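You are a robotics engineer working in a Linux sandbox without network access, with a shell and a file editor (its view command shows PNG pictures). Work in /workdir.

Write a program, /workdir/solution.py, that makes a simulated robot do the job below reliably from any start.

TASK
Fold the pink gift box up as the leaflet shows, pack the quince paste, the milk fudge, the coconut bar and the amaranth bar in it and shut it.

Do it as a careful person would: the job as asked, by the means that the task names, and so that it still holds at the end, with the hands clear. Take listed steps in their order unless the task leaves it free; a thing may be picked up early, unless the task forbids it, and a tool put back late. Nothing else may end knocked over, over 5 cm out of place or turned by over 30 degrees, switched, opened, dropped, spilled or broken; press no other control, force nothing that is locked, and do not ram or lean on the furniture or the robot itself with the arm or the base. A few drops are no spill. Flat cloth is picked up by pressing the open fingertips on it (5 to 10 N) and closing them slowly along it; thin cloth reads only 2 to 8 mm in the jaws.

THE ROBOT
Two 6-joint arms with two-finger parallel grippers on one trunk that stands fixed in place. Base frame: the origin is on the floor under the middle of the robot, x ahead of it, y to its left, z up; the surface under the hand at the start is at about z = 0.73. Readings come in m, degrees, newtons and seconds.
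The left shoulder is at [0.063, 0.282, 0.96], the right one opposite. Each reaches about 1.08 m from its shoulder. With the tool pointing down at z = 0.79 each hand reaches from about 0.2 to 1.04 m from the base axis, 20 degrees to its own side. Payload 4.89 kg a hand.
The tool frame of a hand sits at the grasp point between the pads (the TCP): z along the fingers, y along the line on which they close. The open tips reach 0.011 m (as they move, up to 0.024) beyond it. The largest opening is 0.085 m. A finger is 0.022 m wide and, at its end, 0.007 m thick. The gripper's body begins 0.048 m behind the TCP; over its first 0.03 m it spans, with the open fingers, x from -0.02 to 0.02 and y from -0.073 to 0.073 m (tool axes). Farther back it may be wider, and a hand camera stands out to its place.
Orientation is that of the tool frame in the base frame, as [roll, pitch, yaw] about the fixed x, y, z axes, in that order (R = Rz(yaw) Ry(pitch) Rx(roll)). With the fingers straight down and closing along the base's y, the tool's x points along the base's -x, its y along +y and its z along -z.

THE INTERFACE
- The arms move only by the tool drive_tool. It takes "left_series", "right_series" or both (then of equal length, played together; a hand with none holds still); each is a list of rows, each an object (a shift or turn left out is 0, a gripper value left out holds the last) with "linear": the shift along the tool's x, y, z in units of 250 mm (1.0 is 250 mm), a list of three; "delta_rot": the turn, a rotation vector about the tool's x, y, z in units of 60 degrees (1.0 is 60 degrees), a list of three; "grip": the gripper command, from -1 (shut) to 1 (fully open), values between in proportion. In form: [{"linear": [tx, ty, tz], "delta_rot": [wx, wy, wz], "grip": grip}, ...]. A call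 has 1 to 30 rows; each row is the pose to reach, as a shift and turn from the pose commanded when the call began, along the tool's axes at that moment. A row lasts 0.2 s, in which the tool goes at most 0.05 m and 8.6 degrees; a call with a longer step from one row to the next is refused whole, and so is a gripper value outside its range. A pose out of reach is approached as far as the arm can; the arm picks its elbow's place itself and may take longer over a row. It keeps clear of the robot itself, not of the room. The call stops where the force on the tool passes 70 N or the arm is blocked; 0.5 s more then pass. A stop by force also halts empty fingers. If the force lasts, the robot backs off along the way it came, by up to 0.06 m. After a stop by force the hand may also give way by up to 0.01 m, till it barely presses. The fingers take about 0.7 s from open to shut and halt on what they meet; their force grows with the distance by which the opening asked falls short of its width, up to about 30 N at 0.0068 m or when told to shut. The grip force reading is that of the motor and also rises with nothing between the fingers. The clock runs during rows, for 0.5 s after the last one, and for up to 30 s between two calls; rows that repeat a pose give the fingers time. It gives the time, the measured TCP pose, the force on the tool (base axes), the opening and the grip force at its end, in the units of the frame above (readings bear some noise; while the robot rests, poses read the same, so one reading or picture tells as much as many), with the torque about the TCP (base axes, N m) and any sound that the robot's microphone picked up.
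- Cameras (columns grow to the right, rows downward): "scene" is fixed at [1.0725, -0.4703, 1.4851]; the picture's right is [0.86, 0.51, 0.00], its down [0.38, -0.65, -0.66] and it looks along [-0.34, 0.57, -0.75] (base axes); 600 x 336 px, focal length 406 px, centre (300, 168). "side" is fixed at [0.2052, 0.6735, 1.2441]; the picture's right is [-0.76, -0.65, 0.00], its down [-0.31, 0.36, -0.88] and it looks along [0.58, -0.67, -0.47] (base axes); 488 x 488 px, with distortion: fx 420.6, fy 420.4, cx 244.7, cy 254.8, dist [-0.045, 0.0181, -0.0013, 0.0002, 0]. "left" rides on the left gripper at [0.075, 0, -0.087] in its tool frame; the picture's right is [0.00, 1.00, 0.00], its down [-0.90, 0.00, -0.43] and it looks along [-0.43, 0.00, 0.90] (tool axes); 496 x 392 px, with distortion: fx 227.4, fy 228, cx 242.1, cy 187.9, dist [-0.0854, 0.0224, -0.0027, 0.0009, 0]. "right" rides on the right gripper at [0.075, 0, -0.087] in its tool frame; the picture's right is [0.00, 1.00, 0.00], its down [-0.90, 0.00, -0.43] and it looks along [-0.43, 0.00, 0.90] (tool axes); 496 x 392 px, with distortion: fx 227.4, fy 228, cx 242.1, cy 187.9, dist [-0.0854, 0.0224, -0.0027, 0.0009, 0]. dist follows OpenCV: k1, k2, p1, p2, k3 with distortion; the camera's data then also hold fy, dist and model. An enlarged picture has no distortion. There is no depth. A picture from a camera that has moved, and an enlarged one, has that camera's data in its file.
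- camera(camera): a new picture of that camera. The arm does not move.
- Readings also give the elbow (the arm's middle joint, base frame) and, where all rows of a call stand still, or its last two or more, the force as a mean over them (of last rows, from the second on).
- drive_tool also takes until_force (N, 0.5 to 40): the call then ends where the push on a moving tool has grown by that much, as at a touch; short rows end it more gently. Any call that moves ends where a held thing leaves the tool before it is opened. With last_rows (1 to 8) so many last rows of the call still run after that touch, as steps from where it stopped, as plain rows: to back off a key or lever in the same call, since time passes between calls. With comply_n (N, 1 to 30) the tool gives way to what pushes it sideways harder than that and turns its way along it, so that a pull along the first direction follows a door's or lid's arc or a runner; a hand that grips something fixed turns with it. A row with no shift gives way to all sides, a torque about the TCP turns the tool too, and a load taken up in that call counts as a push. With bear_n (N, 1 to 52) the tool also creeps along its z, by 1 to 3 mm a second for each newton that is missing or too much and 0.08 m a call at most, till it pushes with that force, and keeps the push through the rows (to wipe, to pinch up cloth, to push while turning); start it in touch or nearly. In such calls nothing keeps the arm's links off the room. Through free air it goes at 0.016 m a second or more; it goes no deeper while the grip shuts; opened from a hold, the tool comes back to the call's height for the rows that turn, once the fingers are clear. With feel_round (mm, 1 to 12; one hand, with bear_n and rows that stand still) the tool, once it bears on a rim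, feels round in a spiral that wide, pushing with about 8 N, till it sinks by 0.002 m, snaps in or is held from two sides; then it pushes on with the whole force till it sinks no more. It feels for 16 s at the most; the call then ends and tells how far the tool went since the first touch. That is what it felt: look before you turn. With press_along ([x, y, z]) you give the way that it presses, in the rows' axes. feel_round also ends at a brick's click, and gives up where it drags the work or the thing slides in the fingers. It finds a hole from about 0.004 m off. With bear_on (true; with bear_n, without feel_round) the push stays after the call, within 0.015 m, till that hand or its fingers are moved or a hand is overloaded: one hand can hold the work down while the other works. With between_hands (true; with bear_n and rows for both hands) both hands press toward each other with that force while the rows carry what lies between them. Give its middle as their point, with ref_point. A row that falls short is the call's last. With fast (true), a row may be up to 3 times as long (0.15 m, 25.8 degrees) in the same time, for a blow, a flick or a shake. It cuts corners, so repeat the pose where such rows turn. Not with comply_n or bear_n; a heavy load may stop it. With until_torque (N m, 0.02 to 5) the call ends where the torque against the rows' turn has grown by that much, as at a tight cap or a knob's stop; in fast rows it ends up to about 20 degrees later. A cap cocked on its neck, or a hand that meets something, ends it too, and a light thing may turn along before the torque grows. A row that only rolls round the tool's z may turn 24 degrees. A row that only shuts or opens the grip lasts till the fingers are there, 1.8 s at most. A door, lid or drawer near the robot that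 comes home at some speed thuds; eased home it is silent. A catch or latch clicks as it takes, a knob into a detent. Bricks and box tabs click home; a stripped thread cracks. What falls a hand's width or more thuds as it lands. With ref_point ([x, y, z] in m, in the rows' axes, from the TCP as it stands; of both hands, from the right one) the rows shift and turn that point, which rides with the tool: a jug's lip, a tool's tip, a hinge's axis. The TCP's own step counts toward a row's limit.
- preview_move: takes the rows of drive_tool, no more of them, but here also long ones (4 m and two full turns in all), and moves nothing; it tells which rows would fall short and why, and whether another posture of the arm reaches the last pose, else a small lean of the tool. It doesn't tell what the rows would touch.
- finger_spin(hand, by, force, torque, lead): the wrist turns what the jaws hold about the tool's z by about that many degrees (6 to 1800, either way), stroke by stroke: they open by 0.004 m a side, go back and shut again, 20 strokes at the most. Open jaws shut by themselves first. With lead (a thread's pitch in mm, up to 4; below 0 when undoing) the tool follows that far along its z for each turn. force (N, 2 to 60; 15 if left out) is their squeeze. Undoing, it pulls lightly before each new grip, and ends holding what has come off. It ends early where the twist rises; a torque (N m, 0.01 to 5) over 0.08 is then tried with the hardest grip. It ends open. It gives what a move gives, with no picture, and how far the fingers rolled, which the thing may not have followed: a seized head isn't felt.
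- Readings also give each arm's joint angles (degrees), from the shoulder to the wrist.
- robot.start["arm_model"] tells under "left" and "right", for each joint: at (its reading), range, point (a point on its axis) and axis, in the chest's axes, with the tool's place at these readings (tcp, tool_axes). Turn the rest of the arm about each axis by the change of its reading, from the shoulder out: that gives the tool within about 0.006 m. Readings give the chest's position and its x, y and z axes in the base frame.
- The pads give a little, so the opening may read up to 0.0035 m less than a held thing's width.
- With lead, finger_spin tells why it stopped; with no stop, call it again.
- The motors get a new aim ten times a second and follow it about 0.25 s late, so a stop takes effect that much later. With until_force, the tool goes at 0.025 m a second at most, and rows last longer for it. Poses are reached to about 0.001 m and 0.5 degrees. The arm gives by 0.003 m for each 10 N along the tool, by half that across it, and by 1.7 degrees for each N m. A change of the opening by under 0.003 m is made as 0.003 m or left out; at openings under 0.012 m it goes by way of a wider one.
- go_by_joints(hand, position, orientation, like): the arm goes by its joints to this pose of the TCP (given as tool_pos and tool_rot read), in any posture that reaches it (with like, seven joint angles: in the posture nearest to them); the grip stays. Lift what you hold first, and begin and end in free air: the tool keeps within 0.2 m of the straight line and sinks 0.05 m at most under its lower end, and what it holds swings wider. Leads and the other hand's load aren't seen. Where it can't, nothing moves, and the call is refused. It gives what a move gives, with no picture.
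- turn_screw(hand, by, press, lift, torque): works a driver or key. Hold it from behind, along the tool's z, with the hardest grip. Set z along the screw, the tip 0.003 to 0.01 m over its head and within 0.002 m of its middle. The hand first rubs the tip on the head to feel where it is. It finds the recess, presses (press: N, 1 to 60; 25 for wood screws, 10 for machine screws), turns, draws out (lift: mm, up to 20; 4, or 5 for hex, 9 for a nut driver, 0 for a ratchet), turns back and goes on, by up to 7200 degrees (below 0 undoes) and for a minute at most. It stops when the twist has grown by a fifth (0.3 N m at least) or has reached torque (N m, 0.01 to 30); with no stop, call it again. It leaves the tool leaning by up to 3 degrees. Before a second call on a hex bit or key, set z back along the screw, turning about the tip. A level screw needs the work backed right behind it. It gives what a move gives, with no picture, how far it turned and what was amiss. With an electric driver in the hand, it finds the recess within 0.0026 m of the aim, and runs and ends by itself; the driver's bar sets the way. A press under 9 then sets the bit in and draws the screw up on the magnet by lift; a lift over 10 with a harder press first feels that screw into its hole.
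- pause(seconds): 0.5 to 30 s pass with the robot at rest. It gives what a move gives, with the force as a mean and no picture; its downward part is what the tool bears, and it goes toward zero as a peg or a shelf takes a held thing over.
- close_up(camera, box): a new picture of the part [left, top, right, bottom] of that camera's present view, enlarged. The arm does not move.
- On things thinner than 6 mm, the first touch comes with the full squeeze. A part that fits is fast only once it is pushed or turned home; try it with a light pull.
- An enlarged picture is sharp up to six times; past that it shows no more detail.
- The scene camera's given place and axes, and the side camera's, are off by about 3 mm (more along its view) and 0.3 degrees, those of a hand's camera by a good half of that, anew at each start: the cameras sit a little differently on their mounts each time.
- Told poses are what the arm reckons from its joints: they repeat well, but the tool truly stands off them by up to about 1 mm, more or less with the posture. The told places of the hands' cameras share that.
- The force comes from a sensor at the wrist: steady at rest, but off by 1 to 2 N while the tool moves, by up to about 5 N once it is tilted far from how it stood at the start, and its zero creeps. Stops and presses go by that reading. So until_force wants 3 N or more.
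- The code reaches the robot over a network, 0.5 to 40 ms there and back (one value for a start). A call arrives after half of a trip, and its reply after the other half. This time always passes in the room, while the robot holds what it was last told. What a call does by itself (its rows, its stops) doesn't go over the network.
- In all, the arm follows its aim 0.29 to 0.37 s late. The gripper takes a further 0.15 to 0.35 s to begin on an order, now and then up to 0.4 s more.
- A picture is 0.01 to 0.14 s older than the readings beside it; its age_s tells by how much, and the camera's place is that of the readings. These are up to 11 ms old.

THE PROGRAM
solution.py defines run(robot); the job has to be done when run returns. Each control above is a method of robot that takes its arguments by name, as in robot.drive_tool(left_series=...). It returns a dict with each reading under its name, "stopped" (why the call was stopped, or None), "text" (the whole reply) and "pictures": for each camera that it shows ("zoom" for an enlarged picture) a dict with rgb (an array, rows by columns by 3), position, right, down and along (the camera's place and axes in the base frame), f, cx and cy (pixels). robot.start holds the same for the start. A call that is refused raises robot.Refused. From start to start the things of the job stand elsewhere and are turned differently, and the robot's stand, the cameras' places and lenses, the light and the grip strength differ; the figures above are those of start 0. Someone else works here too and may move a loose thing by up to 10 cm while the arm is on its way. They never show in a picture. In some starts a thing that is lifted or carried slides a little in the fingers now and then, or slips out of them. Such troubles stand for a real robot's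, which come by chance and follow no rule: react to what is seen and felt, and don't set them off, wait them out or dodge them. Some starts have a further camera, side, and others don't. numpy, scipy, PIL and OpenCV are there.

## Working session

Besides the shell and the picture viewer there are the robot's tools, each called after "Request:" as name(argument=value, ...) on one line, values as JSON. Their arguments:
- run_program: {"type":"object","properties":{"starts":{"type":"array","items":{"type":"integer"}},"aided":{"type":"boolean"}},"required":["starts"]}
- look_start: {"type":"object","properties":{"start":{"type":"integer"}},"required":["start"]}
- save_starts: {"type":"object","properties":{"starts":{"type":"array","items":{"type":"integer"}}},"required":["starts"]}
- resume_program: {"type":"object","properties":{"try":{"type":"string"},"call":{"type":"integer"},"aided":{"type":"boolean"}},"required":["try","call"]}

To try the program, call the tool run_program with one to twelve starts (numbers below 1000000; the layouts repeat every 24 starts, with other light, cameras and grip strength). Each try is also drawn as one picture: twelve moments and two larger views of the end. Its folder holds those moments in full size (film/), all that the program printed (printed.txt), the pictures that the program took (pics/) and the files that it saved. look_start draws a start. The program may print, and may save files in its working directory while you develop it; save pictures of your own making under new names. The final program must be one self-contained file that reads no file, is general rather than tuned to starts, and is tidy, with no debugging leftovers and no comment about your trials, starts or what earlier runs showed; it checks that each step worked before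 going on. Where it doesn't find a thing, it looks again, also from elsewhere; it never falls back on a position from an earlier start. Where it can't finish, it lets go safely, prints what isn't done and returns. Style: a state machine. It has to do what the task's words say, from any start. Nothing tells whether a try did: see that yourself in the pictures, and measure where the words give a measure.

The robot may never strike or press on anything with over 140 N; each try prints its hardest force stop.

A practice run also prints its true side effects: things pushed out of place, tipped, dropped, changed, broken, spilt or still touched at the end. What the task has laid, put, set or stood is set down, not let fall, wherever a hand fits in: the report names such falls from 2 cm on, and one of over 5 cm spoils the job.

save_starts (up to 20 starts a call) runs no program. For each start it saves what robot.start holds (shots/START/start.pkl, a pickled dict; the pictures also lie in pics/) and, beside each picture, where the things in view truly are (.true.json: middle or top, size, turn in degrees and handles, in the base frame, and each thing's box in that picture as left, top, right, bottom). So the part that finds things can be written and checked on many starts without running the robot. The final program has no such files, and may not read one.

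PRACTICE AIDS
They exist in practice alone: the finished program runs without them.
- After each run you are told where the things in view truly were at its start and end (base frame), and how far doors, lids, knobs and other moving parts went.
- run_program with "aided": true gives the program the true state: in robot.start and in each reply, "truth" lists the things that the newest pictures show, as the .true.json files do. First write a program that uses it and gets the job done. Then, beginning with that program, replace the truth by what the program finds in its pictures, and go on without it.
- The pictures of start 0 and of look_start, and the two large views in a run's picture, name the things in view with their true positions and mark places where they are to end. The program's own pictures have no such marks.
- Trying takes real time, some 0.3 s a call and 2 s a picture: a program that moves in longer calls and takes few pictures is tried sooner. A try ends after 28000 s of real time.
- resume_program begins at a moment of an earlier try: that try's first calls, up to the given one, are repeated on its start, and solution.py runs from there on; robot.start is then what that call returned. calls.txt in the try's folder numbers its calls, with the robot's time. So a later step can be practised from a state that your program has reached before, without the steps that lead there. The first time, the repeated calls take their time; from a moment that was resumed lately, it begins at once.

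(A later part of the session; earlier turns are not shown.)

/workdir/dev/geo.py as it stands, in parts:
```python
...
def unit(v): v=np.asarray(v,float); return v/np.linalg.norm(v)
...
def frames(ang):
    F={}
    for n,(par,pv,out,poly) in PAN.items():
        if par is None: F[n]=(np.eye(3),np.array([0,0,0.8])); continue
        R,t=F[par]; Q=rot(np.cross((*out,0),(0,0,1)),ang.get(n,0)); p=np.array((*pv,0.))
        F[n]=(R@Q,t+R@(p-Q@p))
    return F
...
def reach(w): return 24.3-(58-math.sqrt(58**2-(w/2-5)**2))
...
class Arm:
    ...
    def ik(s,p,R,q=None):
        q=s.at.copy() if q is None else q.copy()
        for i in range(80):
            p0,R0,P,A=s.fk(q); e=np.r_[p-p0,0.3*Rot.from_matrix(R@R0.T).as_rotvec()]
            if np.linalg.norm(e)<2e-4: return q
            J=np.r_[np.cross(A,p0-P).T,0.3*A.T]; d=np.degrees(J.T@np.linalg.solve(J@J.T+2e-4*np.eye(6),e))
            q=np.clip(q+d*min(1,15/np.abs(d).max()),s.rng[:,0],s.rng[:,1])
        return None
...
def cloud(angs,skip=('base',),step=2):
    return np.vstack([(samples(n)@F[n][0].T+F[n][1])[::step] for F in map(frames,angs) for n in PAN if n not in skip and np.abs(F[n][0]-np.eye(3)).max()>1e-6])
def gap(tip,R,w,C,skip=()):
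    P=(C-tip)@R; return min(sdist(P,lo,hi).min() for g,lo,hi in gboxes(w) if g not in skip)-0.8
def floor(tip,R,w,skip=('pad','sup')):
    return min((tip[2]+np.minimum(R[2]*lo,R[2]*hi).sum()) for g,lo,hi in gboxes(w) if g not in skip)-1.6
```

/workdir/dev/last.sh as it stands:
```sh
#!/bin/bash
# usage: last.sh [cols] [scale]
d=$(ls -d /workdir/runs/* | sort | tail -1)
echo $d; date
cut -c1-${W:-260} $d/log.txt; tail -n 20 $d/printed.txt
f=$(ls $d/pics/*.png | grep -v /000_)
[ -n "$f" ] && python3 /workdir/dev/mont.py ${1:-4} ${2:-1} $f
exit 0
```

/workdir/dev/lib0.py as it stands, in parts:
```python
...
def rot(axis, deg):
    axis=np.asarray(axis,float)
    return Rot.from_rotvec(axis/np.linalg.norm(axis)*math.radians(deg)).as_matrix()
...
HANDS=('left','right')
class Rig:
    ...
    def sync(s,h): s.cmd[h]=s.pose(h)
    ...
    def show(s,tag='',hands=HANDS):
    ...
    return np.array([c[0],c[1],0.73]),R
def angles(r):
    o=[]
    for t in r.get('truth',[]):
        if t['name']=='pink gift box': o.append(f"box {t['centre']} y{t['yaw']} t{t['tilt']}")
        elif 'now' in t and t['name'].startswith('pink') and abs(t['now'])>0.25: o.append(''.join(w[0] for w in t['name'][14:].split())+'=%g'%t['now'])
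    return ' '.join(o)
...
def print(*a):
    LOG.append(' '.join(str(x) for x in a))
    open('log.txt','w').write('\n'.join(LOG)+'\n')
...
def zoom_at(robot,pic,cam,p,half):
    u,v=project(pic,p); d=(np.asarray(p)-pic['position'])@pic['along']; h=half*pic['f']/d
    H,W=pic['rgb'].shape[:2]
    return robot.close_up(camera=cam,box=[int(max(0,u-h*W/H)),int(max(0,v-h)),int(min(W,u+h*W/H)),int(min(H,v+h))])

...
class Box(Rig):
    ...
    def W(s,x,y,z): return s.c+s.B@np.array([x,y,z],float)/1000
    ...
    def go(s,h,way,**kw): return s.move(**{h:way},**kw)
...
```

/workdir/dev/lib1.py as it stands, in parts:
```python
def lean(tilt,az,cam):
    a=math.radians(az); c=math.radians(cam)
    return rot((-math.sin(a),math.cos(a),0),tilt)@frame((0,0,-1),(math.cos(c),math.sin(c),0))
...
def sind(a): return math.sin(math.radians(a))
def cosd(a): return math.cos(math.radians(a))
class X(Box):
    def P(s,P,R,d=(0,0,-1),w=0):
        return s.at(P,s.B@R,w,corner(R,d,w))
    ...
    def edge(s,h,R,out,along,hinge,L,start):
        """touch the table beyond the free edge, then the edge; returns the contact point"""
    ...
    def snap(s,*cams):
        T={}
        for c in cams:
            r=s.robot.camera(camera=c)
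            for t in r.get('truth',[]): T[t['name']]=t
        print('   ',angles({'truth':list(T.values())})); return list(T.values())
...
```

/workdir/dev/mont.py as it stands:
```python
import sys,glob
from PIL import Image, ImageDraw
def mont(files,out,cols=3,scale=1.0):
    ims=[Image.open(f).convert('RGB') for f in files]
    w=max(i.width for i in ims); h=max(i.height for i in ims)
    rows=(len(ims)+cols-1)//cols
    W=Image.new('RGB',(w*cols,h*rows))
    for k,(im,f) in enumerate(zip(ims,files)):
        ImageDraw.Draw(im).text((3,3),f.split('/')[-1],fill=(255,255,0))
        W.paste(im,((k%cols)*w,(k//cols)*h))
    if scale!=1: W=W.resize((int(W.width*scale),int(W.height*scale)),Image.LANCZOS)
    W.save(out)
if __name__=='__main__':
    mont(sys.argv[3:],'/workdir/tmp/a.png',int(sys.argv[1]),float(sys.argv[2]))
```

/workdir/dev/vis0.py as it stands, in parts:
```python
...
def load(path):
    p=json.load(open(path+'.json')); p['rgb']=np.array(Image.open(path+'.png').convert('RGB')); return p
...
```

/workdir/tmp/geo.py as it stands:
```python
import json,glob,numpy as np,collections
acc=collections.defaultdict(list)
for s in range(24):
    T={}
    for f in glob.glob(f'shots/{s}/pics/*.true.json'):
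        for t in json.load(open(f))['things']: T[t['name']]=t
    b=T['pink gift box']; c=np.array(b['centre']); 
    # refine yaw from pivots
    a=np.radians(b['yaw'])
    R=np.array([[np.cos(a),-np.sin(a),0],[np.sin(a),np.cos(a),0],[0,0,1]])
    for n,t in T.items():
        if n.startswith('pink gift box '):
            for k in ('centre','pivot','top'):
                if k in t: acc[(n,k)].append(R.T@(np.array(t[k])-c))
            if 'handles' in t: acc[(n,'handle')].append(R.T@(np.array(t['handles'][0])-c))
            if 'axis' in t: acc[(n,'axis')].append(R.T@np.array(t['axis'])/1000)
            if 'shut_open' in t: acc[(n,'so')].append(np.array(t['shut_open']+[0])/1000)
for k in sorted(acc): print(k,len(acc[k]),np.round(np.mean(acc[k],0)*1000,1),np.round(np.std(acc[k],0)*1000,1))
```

Request:
resume_program(try="013_start7", call=12, aided=true)

```text
start 7: the program ran to its end; ended at 40 s after 20 calls; force stops 0; side effects: sweets box is still touched; picture: runs/014_start7/film.png
truly, at the start (base frame, m): pink gift box middle [0.775, -0.052, 0.731], turned -98.0 degrees; quince paste middle [0.608, 0.176, 0.739], turned 96.0 degrees; pink gift box inside top [0.779, -0.052, 0.732], turned -98.0 degrees; milk fudge middle [0.85, -0.25, 0.739], turned -138.0 degrees; coconut bar middle [0.983, -0.207, 0.739], turned 64.0 degrees; amaranth bar middle [0.685, 0.267, 0.739], turned 85.0 degrees; brass wing nut middle [0.79, 0.397, 0.83], turned -90.0 degrees; pink gift box right front ear middle [0.683, -0.146, 0.731], turned to -0.0 degrees (shut 90.0, open 0.0); pink gift box right inner wall middle [0.751, -0.218, 0.731], turned to 0.0 degrees (shut 90.0, open 0.0); pink gift box right wall top middle [0.755, -0.191, 0.731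], turned to 0.0 degrees (shut 90.0, open 0.0); pink gift box right outer wall middle [0.759, -0.163, 0.731], turned to -0.0 degrees (shut 90.0, open 0.0); mill bridge middle [0.79, 0.461, 0.819], turned -90.0 degrees; pink gift box left front ear middle [0.714, 0.065, 0.731], turned to -0.0 degrees (shut 90.0, open 0.0); pink gift box front wall middle [0.697, -0.04, 0.731], turned to 0.0 degrees (shut 90.0, open 0.0); pink gift box left inner wall middle [0.8, 0.114, 0.731], turned to 0.0 degrees (shut 90.0, open 0.0); pink gift box left wall top middle [0.796, 0.087, 0.731], turned to 0.0 degrees (shut 90.0, open 0.0)
truly, at the end (base frame, m): pink gift box middle [0.651, -0.068, 0.731], turned -104.0 degrees; quince paste middle [0.608, 0.176, 0.739], turned 96.0 degrees; pink gift box inside top [0.655, -0.069, 0.732], turned -104.0 degrees; milk fudge middle [0.848, -0.253, 0.739], turned -136.0 degrees; coconut bar middle [0.983, -0.207, 0.739], turned 64.0 degrees; amaranth bar middle [0.685, 0.267, 0.739], turned 85.0 degrees; pink gift box front wall middle [0.574, -0.05, 0.731], turned to 0.0 degrees (shut 90.0, open 0.0); pink gift box tuck flap middle [0.877, -0.124, 0.732], turned to 0.8 degrees (shut 90.0, open 0.0); pink gift box back wall middle [0.728, -0.087, 0.731], turned to -0.0 degrees (shut 90.0, open 0.0); pink gift box left outer wall middle [0.677, 0.04, 0.731], turned to 0.0 degrees (shut 90.0, open 0.0); pink gift box right outer wall middle [0.624, -0.177, 0.731], turned to 0.0 degrees (shut 90.0, open 0.0); pink gift box left front ear middle [0.6, 0.054, 0.731], turned to 0.0 degrees (shut 90.0, open 0.0); pink gift box right front ear middle [0.55, -0.154, 0.731], turned to 0.0 degrees (shut 90.0, open 0.0); pink gift box lid middle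 [0.804, -0.106, 0.731], turned to 0.5 degrees (shut 90.0, open 0.0); pink gift box left wall top middle [0.684, 0.068, 0.731], turned to 0.1 degrees (shut 90.0, open 0.0); pink gift box left back ear middle [0.752, 0.017, 0.731], turned to 0.0 degrees (shut 90.0, open 0.0)
truly, parts that move: pink gift box right front ear turns from 90 (shut) to 0 (open) degrees: -0 at the start, -0 to -0 on the way, 0 at the end; pink gift box right inner wall turns from 90 (shut) to 0 (open) degrees: 0 at the start, 0 to 0 on the way, -0 at the end; pink gift box right wall top turns from 90 (shut) to 0 (open) degrees: 0 at the start, 0 to 0.1 on the way, 0.1 at the end; pink gift box right outer wall turns from 90 (shut) to 0 (open) degrees: -0 at the start, -0 to -0 on the way, 0 at the end; pink gift box left front ear turns from 90 (shut) to 0 (open) degrees: -0 at the start, -0 to -0 on the way, 0 at the end; pink gift box front wall turns from 90 (shut) to 0 (open) degrees: 0 at the start, 0 to 0 on the way, 0 at the end; pink gift box left inner wall turns from 90 (shut) to 0 (open) degrees: 0 at the start, 0 to 0 on the way, -0 at the end; pink gift box left wall top turns from 90 (shut) to 0 (open) degrees: 0 at the start, 0 to 0.1 on the way, 0.1 at the end
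```

```bash
cd /workdir; W=330 dev/last.sh 4 0.9 | tail -n 22
```

```text
/workdir/runs/014_start7
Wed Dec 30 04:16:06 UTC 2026
[23.9] table | r t=[ 30.3 271.2  -0.3] e=[0. 0. 0.] F=[0.  1.6 1.8] box [0.651, -0.068, 0.731] y-104.0 t0
[25.8] edge | r t=[ 29.7 268.4   0.4] e=[0. 0. 0.] F=[0.1 2.1 0. ] box [0.651, -0.068, 0.731] y-104.0 t0
   contact [ 29.7 257.4   0.3] z0 -0.03 edge off 0.69
[26.7] pre | r t=[ 29.8 268.3   0. ] e=[0.  1.4 0. ] F=[0.4 5.  0.4] box [0.651, -0.068, 0.731] y-104.0 t0
[27.8] a3 | r t=[ 29.5 267.9   9.8] e=[-0.3  1.4 -0.7] F=[ 0.4  5.5 -0.8] box [0.651, -0.068, 0.731] y-104.0 t0 bw=1.3 l=2
[28.9] a5 | r t=[ 29.7 267.5  17. ] e=[-0.1  1.6 -0.5] F=[ 1.3  6.1 -0.9] box [0.651, -0.068, 0.731] y-104.0 t0 bw=2 l=3.6
[30.0] a7 | r t=[ 29.6 266.7  23.7] e=[-0.2  1.7 -0.8] F=[0.9 5.7 0.4] box [0.651, -0.068, 0.731] y-104.0 t0 tf=0.9 bw=2.8 l=4.9
[31.0] a8 | r t=[ 29.7 266.3  27.9] e=[-0.1  1.8 -0.1] F=[0.5 6.2 0.6] box [0.651, -0.068, 0.731] y-104.0 t0 tf=1.4 bw=3.2 l=5.8
[31.9] a9 | r t=[ 29.7 265.4  31.3] e=[-0.1  1.5 -0.1] F=[ 0.3  6.3 -0.3] box [0.651, -0.068, 0.731] y-104.0 t0 tf=2.1 bw=3.3 l=6.7
[32.8] a10 | r t=[ 29.6 265.1  34.1] e=[-0.2  1.9 -0.8] F=[ 0.   6.3 -0.4] box [0.651, -0.068, 0.731] y-104.0 t0 tf=2.6 bw=3.5 l=7.4
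[33.8] a11 | r t=[ 29.7 264.   38.3] e=[-0.   1.5 -0. ] F=[0.3 6.1 0. ] box [0.651, -0.068, 0.731] y-104.0 t0 tf=2.8 bw=4.2 l=8.1
[34.7] a12 | r t=[ 29.9 263.3  41.6] e=[ 0.1  1.6 -0.1] F=[0.4 5.5 0.6] box [0.651, -0.068, 0.731] y-104.0 t0 tf=2.9 bw=4.8 l=8.4
[35.8] a14 | r t=[ 29.1 259.9  47.9] e=[-0.7  0.1 -0.6] F=[ 0.1  0.2 -0.5] box [0.651, -0.068, 0.731] y-104.0 t0 tf=0.8 l=0.5
[36.9] a16 | r t=[ 29.7 257.8  54.4] e=[-0.1 -0.1 -0.8] F=[ 0.7  0.1 -0.1] box [0.651, -0.068, 0.731] y-104.0 t0 tf=0.8 l=0.5
[38.9] a18 | r t=[ 29.3 256.   60.8] e=[-0.5  0.3 -1.1] F=[ 0.8  0.4 -0.4] box [0.651, -0.068, 0.731] y-104.0 t0 tf=0.8 l=0.5
[40.0] a20 | r t=[ 29.2 254.3  66.7] e=[-0.6  1.  -1.8] F=[ 0.1  0.7 -0.3] box [0.651, -0.068, 0.731] y-104.0 t0 tf=0.8 l=0.5
```

```bash
cd /workdir; cat > dev/e6.py <<'EOF'
def run(robot):
    g=X(robot); g.c=np.array([0.65052,-0.06819,0.73]); g.B=rot((0,0,1),-103.65)
    R=lean(0,0,-90)
    L=203.3
    t,out,d=g.edge('right',R,(0,1),(30,0),53.4,L,4)
    def arc(a,r,dz=0): return g.P(t-out*L+out*r*cosd(a)+(0,0,r*sind(a)+dz),R,d)
    g.go('right',[arc(0,L-1.5,-0.5)]*2+[arc(3,L-1.6),arc(8,L-2),arc(8,L+4),arc(0,L+3,2),arc(0,L+3)],step=0.012); g.show('pre',['right'])
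    g.go('right',[arc(0,L-1.5)]); g.show('pre2',['right'])
    for a,e in ((3,1.6),(7,1.9),(12,2.2),(16,2.6),(20,2.9),(25,3.1),(30,3.3),(35,3.5),(40,4),(45,6),(50,9),(60,14),(70,16),(80,16),(90,16),(100,16)):
        g.go('right',[arc(a,L-e)],step=0.012); g.show(f'a{a}',['right'])
        if a in(12,30,60,90): g.snap('side','right')
EOF
cat dev/lib0.py dev/lib1.py dev/e6.py > solution.py
```

```text
(no output)
```

Request:
resume_program(try="013_start7", call=12, aided=true)

```text
start 7: the program ran to its end; ended at 48 s after 29 calls; force stops 0; side effects: sweets box is still touched; picture: runs/015_start7/film.png
truly, at the start (base frame, m): pink gift box middle [0.775, -0.052, 0.731], turned -98.0 degrees; quince paste middle [0.608, 0.176, 0.739], turned 96.0 degrees; pink gift box inside top [0.779, -0.052, 0.732], turned -98.0 degrees; milk fudge middle [0.85, -0.25, 0.739], turned -138.0 degrees; coconut bar middle [0.983, -0.207, 0.739], turned 64.0 degrees; amaranth bar middle [0.685, 0.267, 0.739], turned 85.0 degrees; brass wing nut middle [0.79, 0.397, 0.83], turned -90.0 degrees; pink gift box right front ear middle [0.683, -0.146, 0.731], turned to -0.0 degrees (shut 90.0, open 0.0); pink gift box right inner wall middle [0.751, -0.218, 0.731], turned to 0.0 degrees (shut 90.0, open 0.0); pink gift box right wall top middle [0.755, -0.191, 0.731], turned to 0.0 degrees (shut 90.0, open 0.0); pink gift box right outer wall middle [0.759, -0.163, 0.731], turned to -0.0 degrees (shut 90.0, open 0.0); mill bridge middle [0.79, 0.461, 0.819], turned -90.0 degrees; pink gift box left front ear middle [0.714, 0.065, 0.731], turned to -0.0 degrees (shut 90.0, open 0.0); pink gift box front wall middle [0.697, -0.04, 0.731], turned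 to 0.0 degrees (shut 90.0, open 0.0); pink gift box left inner wall middle [0.8, 0.114, 0.731], turned to 0.0 degrees (shut 90.0, open 0.0); pink gift box left wall top middle [0.796, 0.087, 0.731], turned to 0.0 degrees (shut 90.0, open 0.0)
truly, at the end (base frame, m): pink gift box middle [0.651, -0.069, 0.731], turned -104.0 degrees; quince paste middle [0.608, 0.176, 0.739], turned 96.0 degrees; pink gift box inside top [0.655, -0.069, 0.732], turned -104.0 degrees; milk fudge middle [0.848, -0.253, 0.739], turned -136.0 degrees; coconut bar middle [0.983, -0.207, 0.739], turned 64.0 degrees; amaranth bar middle [0.685, 0.267, 0.739], turned 85.0 degrees; pink gift box front wall middle [0.574, -0.05, 0.731], turned to 0.0 degrees (shut 90.0, open 0.0); pink gift box back wall middle [0.728, -0.087, 0.731], turned to 0.0 degrees (shut 90.0, open 0.0); pink gift box left outer wall middle [0.677, 0.04, 0.731], turned to 0.0 degrees (shut 90.0, open 0.0); pink gift box right outer wall middle [0.625, -0.177, 0.731], turned to 0.0 degrees (shut 90.0, open 0.0); pink gift box left front ear middle [0.6, 0.054, 0.731], turned to 0.0 degrees (shut 90.0, open 0.0); pink gift box right front ear middle [0.55, -0.154, 0.731], turned to 0.0 degrees (shut 90.0, open 0.0); pink gift box left wall top middle [0.684, 0.068, 0.731], turned to 0.1 degrees (shut 90.0, open 0.0); pink gift box right wall top middle [0.618, -0.205, 0.731], turned to 0.1 degrees (shut 90.0, open 0.0); pink gift box left back ear middle [0.752, 0.017, 0.731], turned to 0.0 degrees (shut 90.0, open 0.0); pink gift box right back ear middle [0.701, -0.191, 0.731], turned to 0.0 degrees (shut 90.0, open 0.0)
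truly, parts that move: pink gift box right front ear turns from 90 (shut) to 0 (open) degrees: -0 at the start, -0 to -0 on the way, 0 at the end; pink gift box right inner wall turns from 90 (shut) to 0 (open) degrees: 0 at the start, 0 to 0 on the way, 0 at the end; pink gift box right wall top turns from 90 (shut) to 0 (open) degrees: 0 at the start, 0 to 0.1 on the way, 0.1 at the end; pink gift box right outer wall turns from 90 (shut) to 0 (open) degrees: -0 at the start, -0 to -0 on the way, 0 at the end; pink gift box left front ear turns from 90 (shut) to 0 (open) degrees: -0 at the start, -0 to -0 on the way, 0 at the end; pink gift box front wall turns from 90 (shut) to 0 (open) degrees: 0 at the start, 0 to 0 on the way, 0 at the end; pink gift box left inner wall turns from 90 (shut) to 0 (open) degrees: 0 at the start, 0 to 0 on the way, 0 at the end; pink gift box left wall top turns from 90 (shut) to 0 (open) degrees: 0 at the start, 0 to 0.1 on the way, 0.1 at the end
```

```bash
cd /workdir; W=330 dev/last.sh 4 0.9 | tail -n 28 | sed 's/box \[0.651, -0.068, 0.731\] y-104.0 t0//'
```

```text
/workdir/runs/015_start7
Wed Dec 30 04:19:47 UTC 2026
[23.9] table | r t=[ 30.3 271.2  -0.3] e=[0. 0. 0.] F=[0.  1.6 1.8] 
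[25.8] edge | r t=[ 29.7 268.4   0.4] e=[0. 0. 0.] F=[0.1 2.1 0. ] 
   contact [ 29.7 257.4   0.3] z0 -0.03 edge off 0.69
[28.5] pre | r t=[ 29.9 271.   -0.1] e=[ 0.1 -0.3 -0.1] F=[0.2 0.5 0.4]  tf=0.6 l=-0.3
[29.4] pre2 | r t=[ 30.2 268.4  -0.1] e=[ 0.4  1.4 -0.1] F=[0.5 4.8 0.4]  tf=0.5
[30.3] a3 | r t=[ 30.4 267.9   9.9] e=[ 0.6  1.3 -0.6] F=[ 1.   6.4 -0.5]  tf=0.5 bw=1.2 l=2.3
[31.4] a7 | r t=[ 30.2 266.6  24.3] e=[ 0.4  1.5 -0.2] F=[ 0.6  5.  -0.5]  tf=0.5 bw=3.5 l=4.6
[32.5] a12 | r t=[ 30.1 263.8  41.9] e=[0.3 1.9 0.1] F=[1.5 3.7 0. ]  tf=1.9 bw=5.9 l=7.6
     tf=1.9 bw=5.9 l=7.6
[33.7] a16 | r t=[ 30.1 260.   55.2] e=[ 0.3  2.  -0.1] F=[ 1.7  4.3 -0.1]  tf=3.1 bw=7.8 l=10.1
[34.8] a20 | r t=[ 30.3 255.1  68.6] e=[0.5 1.6 0.1] F=[2.2 5.  1. ]  tf=4.9 bw=9.2 l=13
[35.9] a25 | r t=[ 30.1 248.2  84.1] e=[ 0.3  1.6 -0.5] F=[1.8 3.8 0.8]  tf=5.5 bw=11.7 l=15.9
[37.0] a30 | r t=[ 29.2 238.9  99.8] e=[-0.6  0.6 -0.2] F=[ 0.9  2.  -0.5]  tf=5.6 bw=13.5 l=20.5
     tf=5.6 bw=13.6 l=20.5
[38.2] a35 | r t=[ 29.4 229.2 114.1] e=[-0.4  0.5 -0.5] F=[-0.3  0.9 -0.4]  tf=5.6 bw=16.2 l=23.3
[39.3] a40 | r t=[ 29.4 218.9 127.5] e=[-0.3  1.1 -0.6] F=[0.3 0.5 0. ]  tf=0.5
[40.4] a45 | r t=[ 29.6 205.1 139. ] e=[-0.2  0.5 -0.5] F=[0.4 1.  0.2] 
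[41.5] a50 | r t=[ 29.1 191.1 148.7] e=[-0.7  1.1 -0.1] F=[ 0.3  0.8 -0.1] 
[42.8] a60 | r t=[ 29.2 160.5 163.3] e=[-0.5  0.8 -0.6] F=[0.5 0.4 0.7] 
    
[44.2] a70 | r t=[ 28.8 130.2 176.1] e=[-1.   1.1  0.1] F=[ 0.5  0.6 -0.3] 
[45.5] a80 | r t=[ 29.1  98.7 185.4] e=[-0.7  1.1  1. ] F=[0.2 0.1 0.1] 
[46.8] a90 | r t=[ 28.9  66.4 187.7] e=[-0.9  1.4  0.4] F=[-0.2  0.7  0.1] 
    
[48.2] a100 | r t=[ 29.1  33.8 185.4] e=[-0.7  1.3  1. ] F=[0.7 0.9 0.2] box [0.651, -0.069, 0.731] y-104.0 t0
```

```bash
cd /workdir; cat > dev/e6.py <<'EOF'
def run(robot):
    g=X(robot); g.c=np.array([0.65052,-0.06819,0.73]); g.B=rot((0,0,1),-103.65)
    R=lean(0,0,-90)
    L=203.3
    t,out,d=g.edge('right',R,(0,1),(30,0),53.4,L,4)
    def arc(a,r,dz=0): return g.P(t-out*L+out*r*cosd(a)+(0,0,r*sind(a)+dz),R,d)
    g.go('right',[arc(0,L-1.0,-1.5),arc(0,L-1.7,-1.5)]+[arc(a,L-e) for a,e in ((3,1.6),(7,1.9),(12,2.3),(16,2.7),(20,3.2),(25,4.0),(30,5.2))],step=0.012); g.show('30',['right'])
    def mean(tag):
        g.r=robot.pause(seconds=1); g.show(tag,['right'])
    mean('m')
    for a,e in ((35,7),(40,9.5),(45,13),(50,17),(60,22),(70,22),(80,22),(90,22)):
        g.go('right',[arc(a,L-e)]*3,step=0.012); g.show(f'a{a}',['right'])
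    g.snap('side','right')
    for a in (90,105,115,125):
        g.go('right',[arc(a,L-22)]*3,step=0.02); g.show(f'a{a}',['right'])
        g.go('right',[arc(a-b,L-22) for b in range(10,51,10)],step=0.03); g.show(f'   rest',['right'])
        g.go('right',[arc(a-b,L-22) for b in range(40,-1,-10)],step=0.03)
    g.go('right',[arc(125-b,L-22) for b in range(10,51,10)],step=0.03); g.show(f'   rest',['right'])
    g.r=robot.pause(seconds=10); g.show('10s',['right'])
    g.snap('side','right','left')
EOF
cat dev/lib0.py dev/lib1.py dev/e6.py > solution.py
```

```text
(no output)
```

Request:
resume_program(try="013_start7", call=12, aided=true)

```text
start 7: the program ran to its end; ended at 86 s after 32 calls; force stops 0; side effects: sweets box is still touched; picture: runs/016_start7/film.png
truly, at the start (base frame, m): pink gift box middle [0.775, -0.052, 0.731], turned -98.0 degrees; quince paste middle [0.608, 0.176, 0.739], turned 96.0 degrees; pink gift box inside top [0.779, -0.052, 0.732], turned -98.0 degrees; milk fudge middle [0.85, -0.25, 0.739], turned -138.0 degrees; coconut bar middle [0.983, -0.207, 0.739], turned 64.0 degrees; amaranth bar middle [0.685, 0.267, 0.739], turned 85.0 degrees; brass wing nut middle [0.79, 0.397, 0.83], turned -90.0 degrees; pink gift box right front ear middle [0.683, -0.146, 0.731], turned to -0.0 degrees (shut 90.0, open 0.0); pink gift box right inner wall middle [0.751, -0.218, 0.731], turned to 0.0 degrees (shut 90.0, open 0.0); pink gift box right wall top middle [0.755, -0.191, 0.731], turned to 0.0 degrees (shut 90.0, open 0.0); pink gift box right outer wall middle [0.759, -0.163, 0.731], turned to -0.0 degrees (shut 90.0, open 0.0); mill bridge middle [0.79, 0.461, 0.819], turned -90.0 degrees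; pink gift box left front ear middle [0.714, 0.065, 0.731], turned to -0.0 degrees (shut 90.0, open 0.0); pink gift box front wall middle [0.697, -0.04, 0.731], turned to 0.0 degrees (shut 90.0, open 0.0); pink gift box left inner wall middle [0.8, 0.114, 0.731], turned to 0.0 degrees (shut 90.0, open 0.0); pink gift box left wall top middle [0.796, 0.087, 0.731], turned to 0.0 degrees (shut 90.0, open 0.0)
truly, at the end (base frame, m): pink gift box middle [0.651, -0.069, 0.731], turned -104.0 degrees; quince paste middle [0.608, 0.176, 0.739], turned 96.0 degrees; pink gift box inside top [0.655, -0.07, 0.732], turned -104.0 degrees; milk fudge middle [0.848, -0.253, 0.739], turned -136.0 degrees; coconut bar middle [0.983, -0.207, 0.739], turned 64.0 degrees; amaranth bar middle [0.685, 0.267, 0.739], turned 85.0 degrees; pink gift box front wall middle [0.574, -0.05, 0.731], turned to 0.0 degrees (shut 90.0, open 0.0); pink gift box back wall middle [0.728, -0.087, 0.731], turned to -0.0 degrees (shut 90.0, open 0.0); pink gift box left outer wall middle [0.678, 0.04, 0.731], turned to 0.0 degrees (shut 90.0, open 0.0); pink gift box right outer wall middle [0.625, -0.177, 0.731], turned to 0.0 degrees (shut 90.0, open 0.0); pink gift box left front ear middle [0.601, 0.053, 0.731], turned to 0.0 degrees (shut 90.0, open 0.0); pink gift box right front ear middle [0.55, -0.154, 0.731], turned to 0.0 degrees (shut 90.0, open 0.0); pink gift box left wall top middle [0.684, 0.068, 0.731], turned to 0.1 degrees (shut 90.0, open 0.0); pink gift box left back ear middle [0.752, 0.017, 0.731], turned to 0.0 degrees (shut 90.0, open 0.0); pink gift box right wall top middle [0.618, -0.205, 0.731], turned to 0.1 degrees (shut 90.0, open 0.0); pink gift box right back ear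 middle [0.702, -0.191, 0.731], turned to 0.0 degrees (shut 90.0, open 0.0)
truly, parts that move: pink gift box right front ear turns from 90 (shut) to 0 (open) degrees: -0 at the start, -0 to -0 on the way, 0 at the end; pink gift box right inner wall turns from 90 (shut) to 0 (open) degrees: 0 at the start, 0 to 0 on the way, 0 at the end; pink gift box right wall top turns from 90 (shut) to 0 (open) degrees: 0 at the start, 0 to 0.1 on the way, 0.1 at the end; pink gift box right outer wall turns from 90 (shut) to 0 (open) degrees: -0 at the start, -0 to -0 on the way, 0 at the end; pink gift box left front ear turns from 90 (shut) to 0 (open) degrees: -0 at the start, -0 to -0 on the way, 0 at the end; pink gift box front wall turns from 90 (shut) to 0 (open) degrees: 0 at the start, 0 to 0 on the way, 0 at the end; pink gift box left inner wall turns from 90 (shut) to 0 (open) degrees: 0 at the start, 0 to 0 on the way, 0 at the end; pink gift box left wall top turns from 90 (shut) to 0 (open) degrees: 0 at the start, 0 to 0.1 on the way, 0.1 at the end
```

```bash
cd /workdir; W=330 dev/last.sh 3 0.9 | tail -n 28 | sed 's/box \[0.651, -0.068, 0.731\] y-104.0 t0//'
```

```text
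/workdir/runs/016_start7
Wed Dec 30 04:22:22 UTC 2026
[23.9] table | r t=[ 30.3 271.2  -0.3] e=[0. 0. 0.] F=[0.  1.6 1.8] 
[25.8] edge | r t=[ 29.7 268.4   0.4] e=[0. 0. 0.] F=[0.1 2.1 0. ] 
   contact [ 29.7 257.4   0.3] z0 -0.03 edge off 0.69
[29.7] 30 | r t=[ 29.8 237.6  98.6] e=[-0.   0.9 -0.4] F=[0.6 3.5 0.7]  tf=6.9 bw=8.3 l=26.6
[31.2] m | r t=[ 29.6 237.5  98.8] e=[-0.2  0.8 -0.2] F=[0.6 3.3 0.6]  tf=6.9 bw=8.4 l=26.6
[32.7] a35 | r t=[ 29.4 226.4 112.3] e=[-0.4  0.6 -0.2] F=[-0.1  1.9  1.2]  tf=6.9 bw=9.3 l=31.8
[34.2] a40 | r t=[ 29.7 214.3 124. ] e=[-0.1  0.8 -0.5] F=[ 0.2  0.4 -0.7]  tf=0.5
[35.8] a45 | r t=[ 29.5 200.5 134.2] e=[-0.3  0.9 -0.3] F=[ 0.4  0.1 -0.3]  tf=0.5
[38.2] a50 | r t=[ 28.7 186.  142.8] e=[-1.1  1.2  0.1] F=[ 0.2  0.4 -0.1] 
[39.9] a60 | r t=[ 28.9 157.  156.5] e=[-0.9  1.3 -0.5] F=[-0.1  0.8 -0.3] 
[41.6] a70 | r t=[ 28.7 129.2 170.3] e=[-1.1  2.2 -0. ] F=[0.1 0.3 0.1] 
[43.3] a80 | r t=[ 29.1  98.7 178.4] e=[-0.7  2.1 -0.1] F=[0.6 0.7 0.2] 
[45.0] a90 | r t=[ 29.   66.9 181.8] e=[-0.8  1.8  0.5] F=[ 0.4  0.4 -0.4] box [0.651, -0.069, 0.731] y-104.0 t0
    box [0.651, -0.069, 0.731] y-104.0 t0
[46.4] a90 | r t=[ 29.1  66.9 181.8] e=[-0.7  1.8  0.5] F=[ 0.5  0.3 -0.5] box [0.651, -0.069, 0.731] y-104.0 t0
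[49.1]    rest | r t=[ 29.  205.2 116.1] e=[-0.8  1.3 -0.4] F=[-0.5  0.4  0.7] box [0.651, -0.069, 0.731] y-104.0 t0 tf=0.5 l=8
[53.5] a105 | r t=[ 29.1  19.6 176.1] e=[-0.7  1.5  1. ] F=[ 0.1  0.7 -0.3] box [0.651, -0.069, 0.731] y-104.0 t0
[56.3]    rest | r t=[ 28.9 170.5 148.8] e=[-0.9  1.5  0.3] F=[-0.1  0.5 -0.7] box [0.651, -0.069, 0.731] y-104.0 t0
[60.5] a115 | r t=[ 28.9 -10.  165. ] e=[-0.8  1.6  0.7] F=[ 0.3  0.4 -0.3] box [0.651, -0.069, 0.731] y-104.0 t0
[63.2]    rest | r t=[ 29.1 143.1 163.9] e=[-0.7  1.6 -0.4] F=[ 0.6 -0.2  0.7] box [0.651, -0.069, 0.731] y-104.0 t0
[67.4] a125 | r t=[ 29.  -37.2 150. ] e=[-0.8  1.8  1.5] F=[0.4 0.7 0.3] box [0.651, -0.069, 0.731] y-104.0 t0
[70.1]    rest | r t=[ 29.1 113.6 175.2] e=[-0.7  1.7  0.1] F=[0.9 0.3 0.8] box [0.651, -0.069, 0.731] y-104.0 t0
[75.5]    rest | r t=[ 28.8 113.7 175.5] e=[-1.   1.9  0.4] F=[0.2 0.5 0.7] box [0.651, -0.069, 0.731] y-104.0 t0
[86.0] 10s | r t=[ 29.1 113.2 175.2] e=[-0.7  1.3  0.1] F=[0.2 0.5 0.2] box [0.651, -0.069, 0.731] y-104.0 t0
    box [0.651, -0.069, 0.731] y-104.0 t0
```

```bash
cd /workdir; cat >> dev/lib1.py <<'EOF'
    def peek(s,P,half=0.08,cam='side'):
        pic=s.robot.start['pictures'].get(cam) if cam in s.robot.start.get('pictures',{}) else None
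        if pic is None or cam in HANDS:
            if not hasattr(s,'cams'): s.cams={}
            if cam not in s.cams or cam in HANDS: s.cams[cam]=s.robot.camera(camera=cam)['pictures'][cam]
            pic=s.cams[cam]
        r=zoom_at(s.robot,pic,cam,s.W(*P),half); s.r=dict(s.r,truth=r.get('truth',[])); print('    peek',angles(r,True)); return {t['name'][14:]:t.get('now') for t in r.get('truth',[])}
EOF
python3 - <<'EOF'
s=open('/workdir/dev/lib0.py').read()
s=s.replace("def angles(r):","def angles(r,full=False):").replace("and abs(t['now'])>0.25:","and (full or abs(t['now'])>0.25):")
s=s.replace("""o.append(f"box {t['centre']} y{t['yaw']} t{t['tilt']}")""","""o.append(f"box {t['centre'][0]*1000:.0f},{t['centre'][1]*1000:.0f},{t['yaw']:.0f}"+(f" t{t['tilt']}" if t['tilt'] else ''))""")
open('/workdir/dev/lib0.py','w').write(s)
EOF
cat > dev/e6.py <<'EOF'
def run(robot):
    g=X(robot); g.c=np.array([0.65052,-0.06819,0.73]); g.B=rot((0,0,1),-103.65)
    R=lean(0,0,-90)
    L=203.3
    t,out,d=g.edge('right',R,(0,1),(30,0),53.4,L,4)
    def arc(a,r,dz=0): return g.P(t-out*L+out*r*cosd(a)+(0,0,r*sind(a)+dz),R,d)
    g.go('right',[arc(0,L-1.0,-1.5),arc(0,L-1.7,-1.5)]+[arc(a,L-e) for a,e in ((3,1.6),(7,1.9),(12,2.3),(16,2.7),(20,3.2),(25,4.0),(27,4.5))],step=0.012); g.show('27',['right'])
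    g.peek((0,160,30))
    g.go('right',[arc(a,L-e) for a,e in ((22,3),(16,2),(12,1),(9,0),(6,-3),(1,-4))],step=0.012); g.show('down',['right'])
    g.sync('right')
    g.peek((0,160,30))
    g.go('right',[arc(0,L+2,1),arc(0,L-1,1)],step=0.012); g.show('in',['right'])
    for a,e,m in ((8,1.6,8),(14,2,8),(20,2.4,8),(26,2.8,8),(32,3,8),(40,3,9),(50,3,10),(60,3,11),(70,3,12),(80,3,13),(90,3,14)):
        g.go('right',[arc(a,L-e,-m)],step=0.015); g.show(f'a{a}',['right'])
    g.peek((0,60,100),0.12)
    for a in (105,115,122):
        g.go('right',[arc(a,L-20)],step=0.02); g.show(f'a{a}',['right'])
        g.go('right',[arc(a-b,L-20) for b in range(10,41,10)],step=0.03); g.show(f'   rest',['right'])
        g.go('right',[arc(a-b,L-20) for b in range(30,-1,-10)],step=0.03)
    g.go('right',[arc(122-b,L-20) for b in range(10,41,10)],step=0.03); g.show(f'   rest',['right'])
    g.r=robot.pause(seconds=10); g.show('10s',['right'])
    g.peek((0,60,100),0.12)
EOF
cat dev/lib0.py dev/lib1.py dev/e6.py > solution.py
```

```text
(no output)
```

Request:
resume_program(try="013_start7", call=12, aided=true)

```text
start 7: the program ran to its end; ended at 78 s after 33 calls; force stops 0; side effects: sweets box is still touched; sweets box flap is still touched; picture: runs/017_start7/film.png
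truly, at the start (base frame, m): pink gift box middle [0.775, -0.052, 0.731], turned -98.0 degrees; quince paste middle [0.608, 0.176, 0.739], turned 96.0 degrees; pink gift box inside top [0.779, -0.052, 0.732], turned -98.0 degrees; milk fudge middle [0.85, -0.25, 0.739], turned -138.0 degrees; coconut bar middle [0.983, -0.207, 0.739], turned 64.0 degrees; amaranth bar middle [0.685, 0.267, 0.739], turned 85.0 degrees; brass wing nut middle [0.79, 0.397, 0.83], turned -90.0 degrees; pink gift box right front ear middle [0.683, -0.146, 0.731], turned to -0.0 degrees (shut 90.0, open 0.0); pink gift box right inner wall middle [0.751, -0.218, 0.731], turned to 0.0 degrees (shut 90.0, open 0.0); pink gift box right wall top middle [0.755, -0.191, 0.731], turned to 0.0 degrees (shut 90.0, open 0.0); pink gift box right outer wall middle [0.759, -0.163, 0.731], turned to -0.0 degrees (shut 90.0, open 0.0); mill bridge middle [0.79, 0.461, 0.819], turned -90.0 degrees; pink gift box left front ear middle [0.714, 0.065, 0.731], turned to -0.0 degrees (shut 90.0, open 0.0); pink gift box front wall middle [0.697, -0.04, 0.731], turned to 0.0 degrees (shut 90.0, open 0.0); pink gift box left inner wall middle [0.8, 0.114, 0.731], turned to 0.0 degrees (shut 90.0, open 0.0); pink gift box left wall top middle [0.796, 0.087, 0.731], turned to 0.0 degrees (shut 90.0, open 0.0)
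truly, at the end (base frame, m): pink gift box middle [0.651, -0.069, 0.731], turned -104.0 degrees; quince paste middle [0.608, 0.176, 0.739], turned 96.0 degrees; pink gift box inside top [0.655, -0.07, 0.732], turned -104.0 degrees; milk fudge middle [0.848, -0.253, 0.739], turned -136.0 degrees; coconut bar middle [0.983, -0.207, 0.739], turned 64.0 degrees; amaranth bar middle [0.685, 0.267, 0.739], turned 85.0 degrees; pink gift box tuck flap middle [0.728, -0.087, 0.901], turned to 2.1 degrees (shut 90.0, open 0.0); pink gift box front wall middle [0.574, -0.05, 0.731], turned to 0.0 degrees (shut 90.0, open 0.0); pink gift box back wall middle [0.717, -0.085, 0.752], turned to 55.4 degrees (shut 90.0, open 0.0); pink gift box lid middle [0.731, -0.088, 0.826], turned to 35.8 degrees (shut 90.0, open 0.0); pink gift box left outer wall middle [0.678, 0.04, 0.731], turned to 0.0 degrees (shut 90.0, open 0.0); pink gift box right outer wall middle [0.625, -0.177, 0.731], turned to 0.0 degrees (shut 90.0, open 0.0); pink gift box left front ear middle [0.601, 0.053, 0.731], turned to 0.0 degrees (shut 90.0, open 0.0); pink gift box right front ear middle [0.55, -0.154, 0.731], turned to 0.0 degrees (shut 90.0, open 0.0); pink gift box right lid wing middle [0.708, -0.182, 0.828], turned to 0.0 degrees (shut 90.0, open 0.0); pink gift box left back ear middle [0.742, 0.019, 0.751], turned to 0.0 degrees (shut 90.0, open 0.0)
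truly, parts that move: pink gift box right front ear turns from 90 (shut) to 0 (open) degrees: -0 at the start, -0 to -0 on the way, 0 at the end; pink gift box right inner wall turns from 90 (shut) to 0 (open) degrees: 0 at the start, 0 to 0 on the way, 0 at the end; pink gift box right wall top turns from 90 (shut) to 0 (open) degrees: 0 at the start, 0 to 0.1 on the way, 0.1 at the end; pink gift box right outer wall turns from 90 (shut) to 0 (open) degrees: -0 at the start, -0 to -0 on the way, 0 at the end; pink gift box left front ear turns from 90 (shut) to 0 (open) degrees: -0 at the start, -0 to -0 on the way, 0 at the end; pink gift box front wall turns from 90 (shut) to 0 (open) degrees: 0 at the start, 0 to 0 on the way, 0 at the end; pink gift box left inner wall turns from 90 (shut) to 0 (open) degrees: 0 at the start, 0 to 0 on the way, 0 at the end; pink gift box left wall top turns from 90 (shut) to 0 (open) degrees: 0 at the start, 0 to 0.1 on the way, 0.1 at the end
```

```bash
cd /workdir; W=330 dev/last.sh 3 0.9 | tail -n 32
```

```text
/workdir/runs/017_start7
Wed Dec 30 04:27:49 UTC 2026
[23.9] table | r t=[ 30.3 271.2  -0.3] e=[0. 0. 0.] F=[0.  1.6 1.8] box 651,-68,-104
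[25.8] edge | r t=[ 29.7 268.4   0.4] e=[0. 0. 0.] F=[0.1 2.1 0. ] box 651,-68,-104
   contact [ 29.7 257.4   0.3] z0 -0.03 edge off 0.69
[29.5] 27 | r t=[ 29.6 243.5  90.3] e=[-0.2  1.3  0.1] F=[1.6 4.1 1.1] box 651,-68,-104 tf=6.9 bw=9 l=21.8
    peek box 651,-68,-104 tf=6.9 fw=0 bw=9 low=0 row=0 lfe=0 l=21.8 rfe=0 rlw=0 lwt=0.1
[32.3] down | r t=[ 29.5 272.1   2.8] e=[-0.3 -0.2 -0.8] F=[-0.4  0.   0.2] box 651,-68,-104 tf=0.4 l=3.3
    peek box 651,-68,-104 tf=0.4 fw=0 bw=-0 low=0 row=0 l=3.3 lfe=0 rfe=0 rlw=0 lwt=0.1
[33.4] in | r t=[ 30.1 267.9   1.8] e=[0.3 0.5 0.8] F=[-0.4  2.6  0. ] box 651,-68,-104 tf=0.4 l=3.4
[34.5] a8 | r t=[ 29.9 265.8  21.1] e=[0.1 0.9 1.1] F=[-1.2  3.2  0. ] box 651,-68,-104 tf=0.4 bw=0.7 l=9.7
[35.6] a14 | r t=[ 29.9 261.2  41. ] e=[0.1 0.8 0.4] F=[-0.5  3.8  0.1] box 651,-68,-104 tf=1.7 bw=3 l=14.1
[36.7] a20 | r t=[ 29.9 254.5  61.2] e=[0.1 0.6 0.5] F=[0.6 3.2 0.5] box 651,-68,-104 tf=2.8 bw=6.6 l=16.8
[37.8] a26 | r t=[ 30.1 246.1  79.8] e=[ 0.3  0.8 -0. ] F=[1.7 3.5 1. ] box 651,-68,-104 tf=4 bw=9.9 l=20
[39.0] a32 | r t=[ 29.8 235.4  98.1] e=[0.1 0.5 0. ] F=[-0.1  2.4  0.5] box 651,-68,-104 tf=4.5 bw=13.6 l=23
[40.1] a40 | r t=[ 29.9 219.2 119.9] e=[0.1 0.7 0.2] F=[ 0.6  1.2 -0.5] box 651,-68,-104 tf=4.5 bw=19 l=26.1
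[41.4] a50 | r t=[ 30.  194.  143.5] e=[0.3 0.2 0.1] F=[ 0.3  1.4 -0.2] box 651,-68,-104 tf=4.5 bw=24.4 l=31.8
[43.6] a60 | r t=[ 29.7 166.5 162.2] e=[-0.1  1.3 -0.2] F=[-1.   1.4  0.1] box 651,-68,-104 tf=4.5 bw=29.5 l=37.6
[44.9] a70 | r t=[ 29.8 135.  175.9] e=[ 0.1  1.4 -0.3] F=[0.4 0.3 0. ] box 651,-69,-104 tf=4.4 bw=35.5 l=43
[46.2] a80 | r t=[ 29.8 101.3 183.8] e=[ 0.   1.4 -0.4] F=[0.6 1.5 0.4] box 651,-69,-104 tf=4.4 bw=42.2 l=47.7
[47.5] a90 | r t=[ 29.4  66.8 186. ] e=[-0.4  1.7 -0.3] F=[ 1.2  1.2 -0.2] box 651,-69,-104 tf=4.4 bw=49.5 l=52
    peek box 651,-69,-104 tf=4.4 fw=0 bw=49.5 low=0 l=52 row=0 lfe=0 rfe=0 rlw=0 lbe=0
[48.9] a105 | r t=[ 29.3  18.7 176.9] e=[-0.5  1.1 -0.1] F=[0.3 0.8 0.3] box 651,-69,-104 tf=4.3 bw=59.8 l=58.2
[51.2]    rest | r t=[ 30.  143.1 165.6] e=[ 0.3  0.6 -0.5] F=[0.6 0.2 0.2] box 651,-69,-104 tf=2.7 bw=37.3 l=38.2
[54.6] a115 | r t=[ 29.6 -10.7 166.7] e=[-0.1  1.9  0.6] F=[0.1 1.2 0.4] box 651,-69,-104 tf=2.7 bw=71.8 l=56.1
[56.9]    rest | r t=[ 29.6 113.4 176.6] e=[-0.1  1.1 -0.4] F=[0.6 0.1 0. ] box 651,-69,-104 tf=2.5 bw=46.8 l=37.9
[60.3] a122 | r t=[ 29.5 -30.2 156.5] e=[-0.2  1.9  1.1] F=[0.2 3.1 1.3] box 651,-69,-104 tf=2.5 bw=82.1 l=52.1
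[62.6]    rest | r t=[ 29.9  91.3 182. ] e=[0.2 0.9 0.5] F=[0.3 0.3 0.4] box 651,-69,-104 tf=2.2 bw=54.5 l=36.9
[67.2]    rest | r t=[ 29.4  91.3 180.8] e=[-0.3  0.9 -0.7] F=[ 0.2  0.3 -0.3] box 651,-69,-104 tf=2.1 bw=55.4 l=35.8
[77.8] 10s | r t=[ 29.4  91.3 180.7] e=[-0.3  0.9 -0.8] F=[ 0.2  0.3 -0.2] box 651,-69,-104 tf=2.1 bw=55.4 l=35.8
    peek box 651,-69,-104 tf=2.1 fw=0 bw=55.4 l=35.8 low=0 row=0 lfe=0 rfe=0 rlw=0 lbe=0
```

```bash
cd /workdir; cat >> dev/geo.py <<'EOF'
def far(R,d,w=0):
    C=np.array([(x,y,0) for x in(-11,11) for y in(-6.5-w/2,6.5+w/2)])@R.T; s=C@unit(d); return C[s>s.max()-0.3].mean(0)
START=pickle.load(open('/workdir/shots/7/start.pkl','rb')); ARM={h:Arm(START,h) for h in('left','right')}
def joints(h,tip,R,site=(0.65,-0.068,-104),w=0):
    B=rot((0,0,1),site[2]); p=np.array([site[0],site[1],0.73])+B@(tip-R[:,2]*reach(w))/1000
    return ARM[h].ik(p,B@R)
EOF
cat > tmp/d3.py <<'EOF'
import sys; sys.path.insert(0,'/workdir/dev')
from geo import *
import itertools
res=[]
states=[(28,30),(36,40),(60,35),(120,-34)]
Cs=[cloud([{'back':b,'lid':l}],step=3) for b,l in states]
for X,tilt,az,cam in itertools.product((30,50,65),(30,40,50,60),(0,20,40,60,90),range(-180,180,30)):
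    R=lean(tilt,az,cam); gs=[]
    for (b,l),C in zip(states,Cs):
        F=frames({'back':b,'lid':l})['lid']; n=F[0][:,2]
        P=F[0]@np.array([X,116,-0.8])+F[1]; tip=P-far(R,n)
        gs.append(round(min(gap(tip,R,0,C,('pad','sup')),floor(tip,R,0),gap(tip,R,0,C)*10+9),1))
        if b==36: t0=tip
    if min(gs[1:])>3:
        q=joints('right',t0,R)
        if q is not None: res.append((min(gs[1:]),gs,X,tilt,az,cam,q))
res.sort(key=lambda r:-r[1][0]-r[0])
for r in res[:30]: print([float(x) for x in r[1]],*r[2:])
EOF
time python3 tmp/d3.py
```

```text
[10.1, 16.0, 20.3, 19.3] 65 60 60 -90 [-1.6 72.4 34.  54.4 54.2 -5.4]
[9.9, 15.3, 23.1, 21.5] 50 60 60 -90 [-0.6 73.7 31.5 53.6 53.5 -4.7]
[0.9, 12.4, 18.5, 15.7] 65 50 60 -90 [-0.4 64.7 45.9 69.9 58.1  1.5]
[-0.9, 9.0, 19.3, 15.4] 65 60 60 -120 [-1.9 72.3 34.9 55.1 54.5 24.3]
[-7.0, 11.8, 14.8, 13.4] 65 60 40 -90 [ -5.2  59.5  62.2  79.8  42.2 -10.5]
[-9.3, 9.9, 14.8, 13.9] 50 60 40 -90 [-4.2 60.2 61.1 80.2 41.5 -9.3]
[-23.7, 12.6, 20.6, 21.7] 50 60 60 -60 [ -0.9  73.4  32.6  54.4  53.7 -34.9]
[-23.7, 12.6, 20.6, 21.7] 50 60 60 120 [ -0.9  73.5  32.5  54.3  53.7 145.1]
[-27.7, 12.6, 17.7, 21.7] 30 60 60 -60 [  0.4  75.2  28.9  53.1  52.7 -33.9]
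[-27.7, 12.6, 17.7, 21.7] 30 60 60 120 [  0.4  75.3  28.8  53.   52.7 146.1]
[-30.4, 12.6, 17.7, 21.6] 65 60 60 -60 [ -1.9  72.2  35.   55.1  54.5 -35.7]
[-30.4, 12.6, 17.7, 21.6] 65 60 60 120 [ -1.9  72.3  34.9  55.1  54.5 144.3]
[-48.2, 8.1, 14.0, 12.0] 65 50 40 -90 [-3.6 55.1 67.5 92.2 48.2 -1.4]
[-57.5, 5.4, 20.3, 15.4] 65 60 60 -30 [ -1.6  72.4  34.   54.4  54.3 -65.5]
[-57.5, 5.4, 20.3, 15.4] 65 60 60 150 [ -1.6  72.5  33.9  54.4  54.3 114.6]
[-62.8, 9.1, 15.1, 15.4] 30 40 90 90 [   8.    75.4   20.    57.6   76.  -162.8]
[-70.6, 8.3, 15.1, 15.4] 50 40 90 90 [   6.8   72.1   26.9   60.9   76.8 -163.8]
[-70.6, 8.3, 15.1, 15.4] 65 40 90 90 [   5.9   70.1   30.9   62.7   77.4 -164.5]
[-73.5, 7.9, 13.6, 10.7] 50 50 40 -90 [-2.5 55.8 66.4 92.6 47.7 -0.1]
[-73.2, 5.8, 21.6, 15.5] 30 60 60 -30 [  0.7  75.6  27.6  52.3  52.5 -63.7]
[-73.2, 5.8, 21.6, 15.5] 30 60 60 150 [  0.7  75.7  27.4  52.2  52.5 116.3]
[-74.3, 5.4, 21.5, 15.9] 65 50 60 -60 [ -0.8  64.7  46.7  70.4  58.3 -28.8]
[-74.3, 5.4, 21.5, 15.9] 65 50 60 120 [ -0.7  64.7  46.6  70.3  58.3 151.1]
[-79.2, 5.5, 21.6, 15.6] 50 60 60 -30 [ -0.6  73.7  31.5  53.6  53.5 -64.7]
[-79.2, 5.5, 21.6, 15.6] 50 60 60 150 [ -0.6  73.7  31.4  53.6  53.5 115.3]
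[-95.3, 5.7, 21.9, 15.9] 30 50 60 -60 [  1.6  67.1  41.8  69.1  56.8 -26.7]
[-95.3, 5.7, 21.9, 15.9] 30 50 60 120 [  1.6  67.2  41.8  69.1  56.8 153.3]
[-103.6, 7.2, 19.4, 15.5] 50 60 60 -120 [-0.9 73.4 32.5 54.3 53.7 25.1]
[-102.0, 5.4, 21.9, 16.0] 50 50 60 -60 [  0.3  65.6  44.7  69.9  57.7 -27.9]
[-102.0, 5.4, 21.9, 16.0] 50 50 60 120 [  0.3  65.7  44.6  69.8  57.7 152. ]
real	0m21.367s
user	0m21.354s
sys	0m0.064s
```

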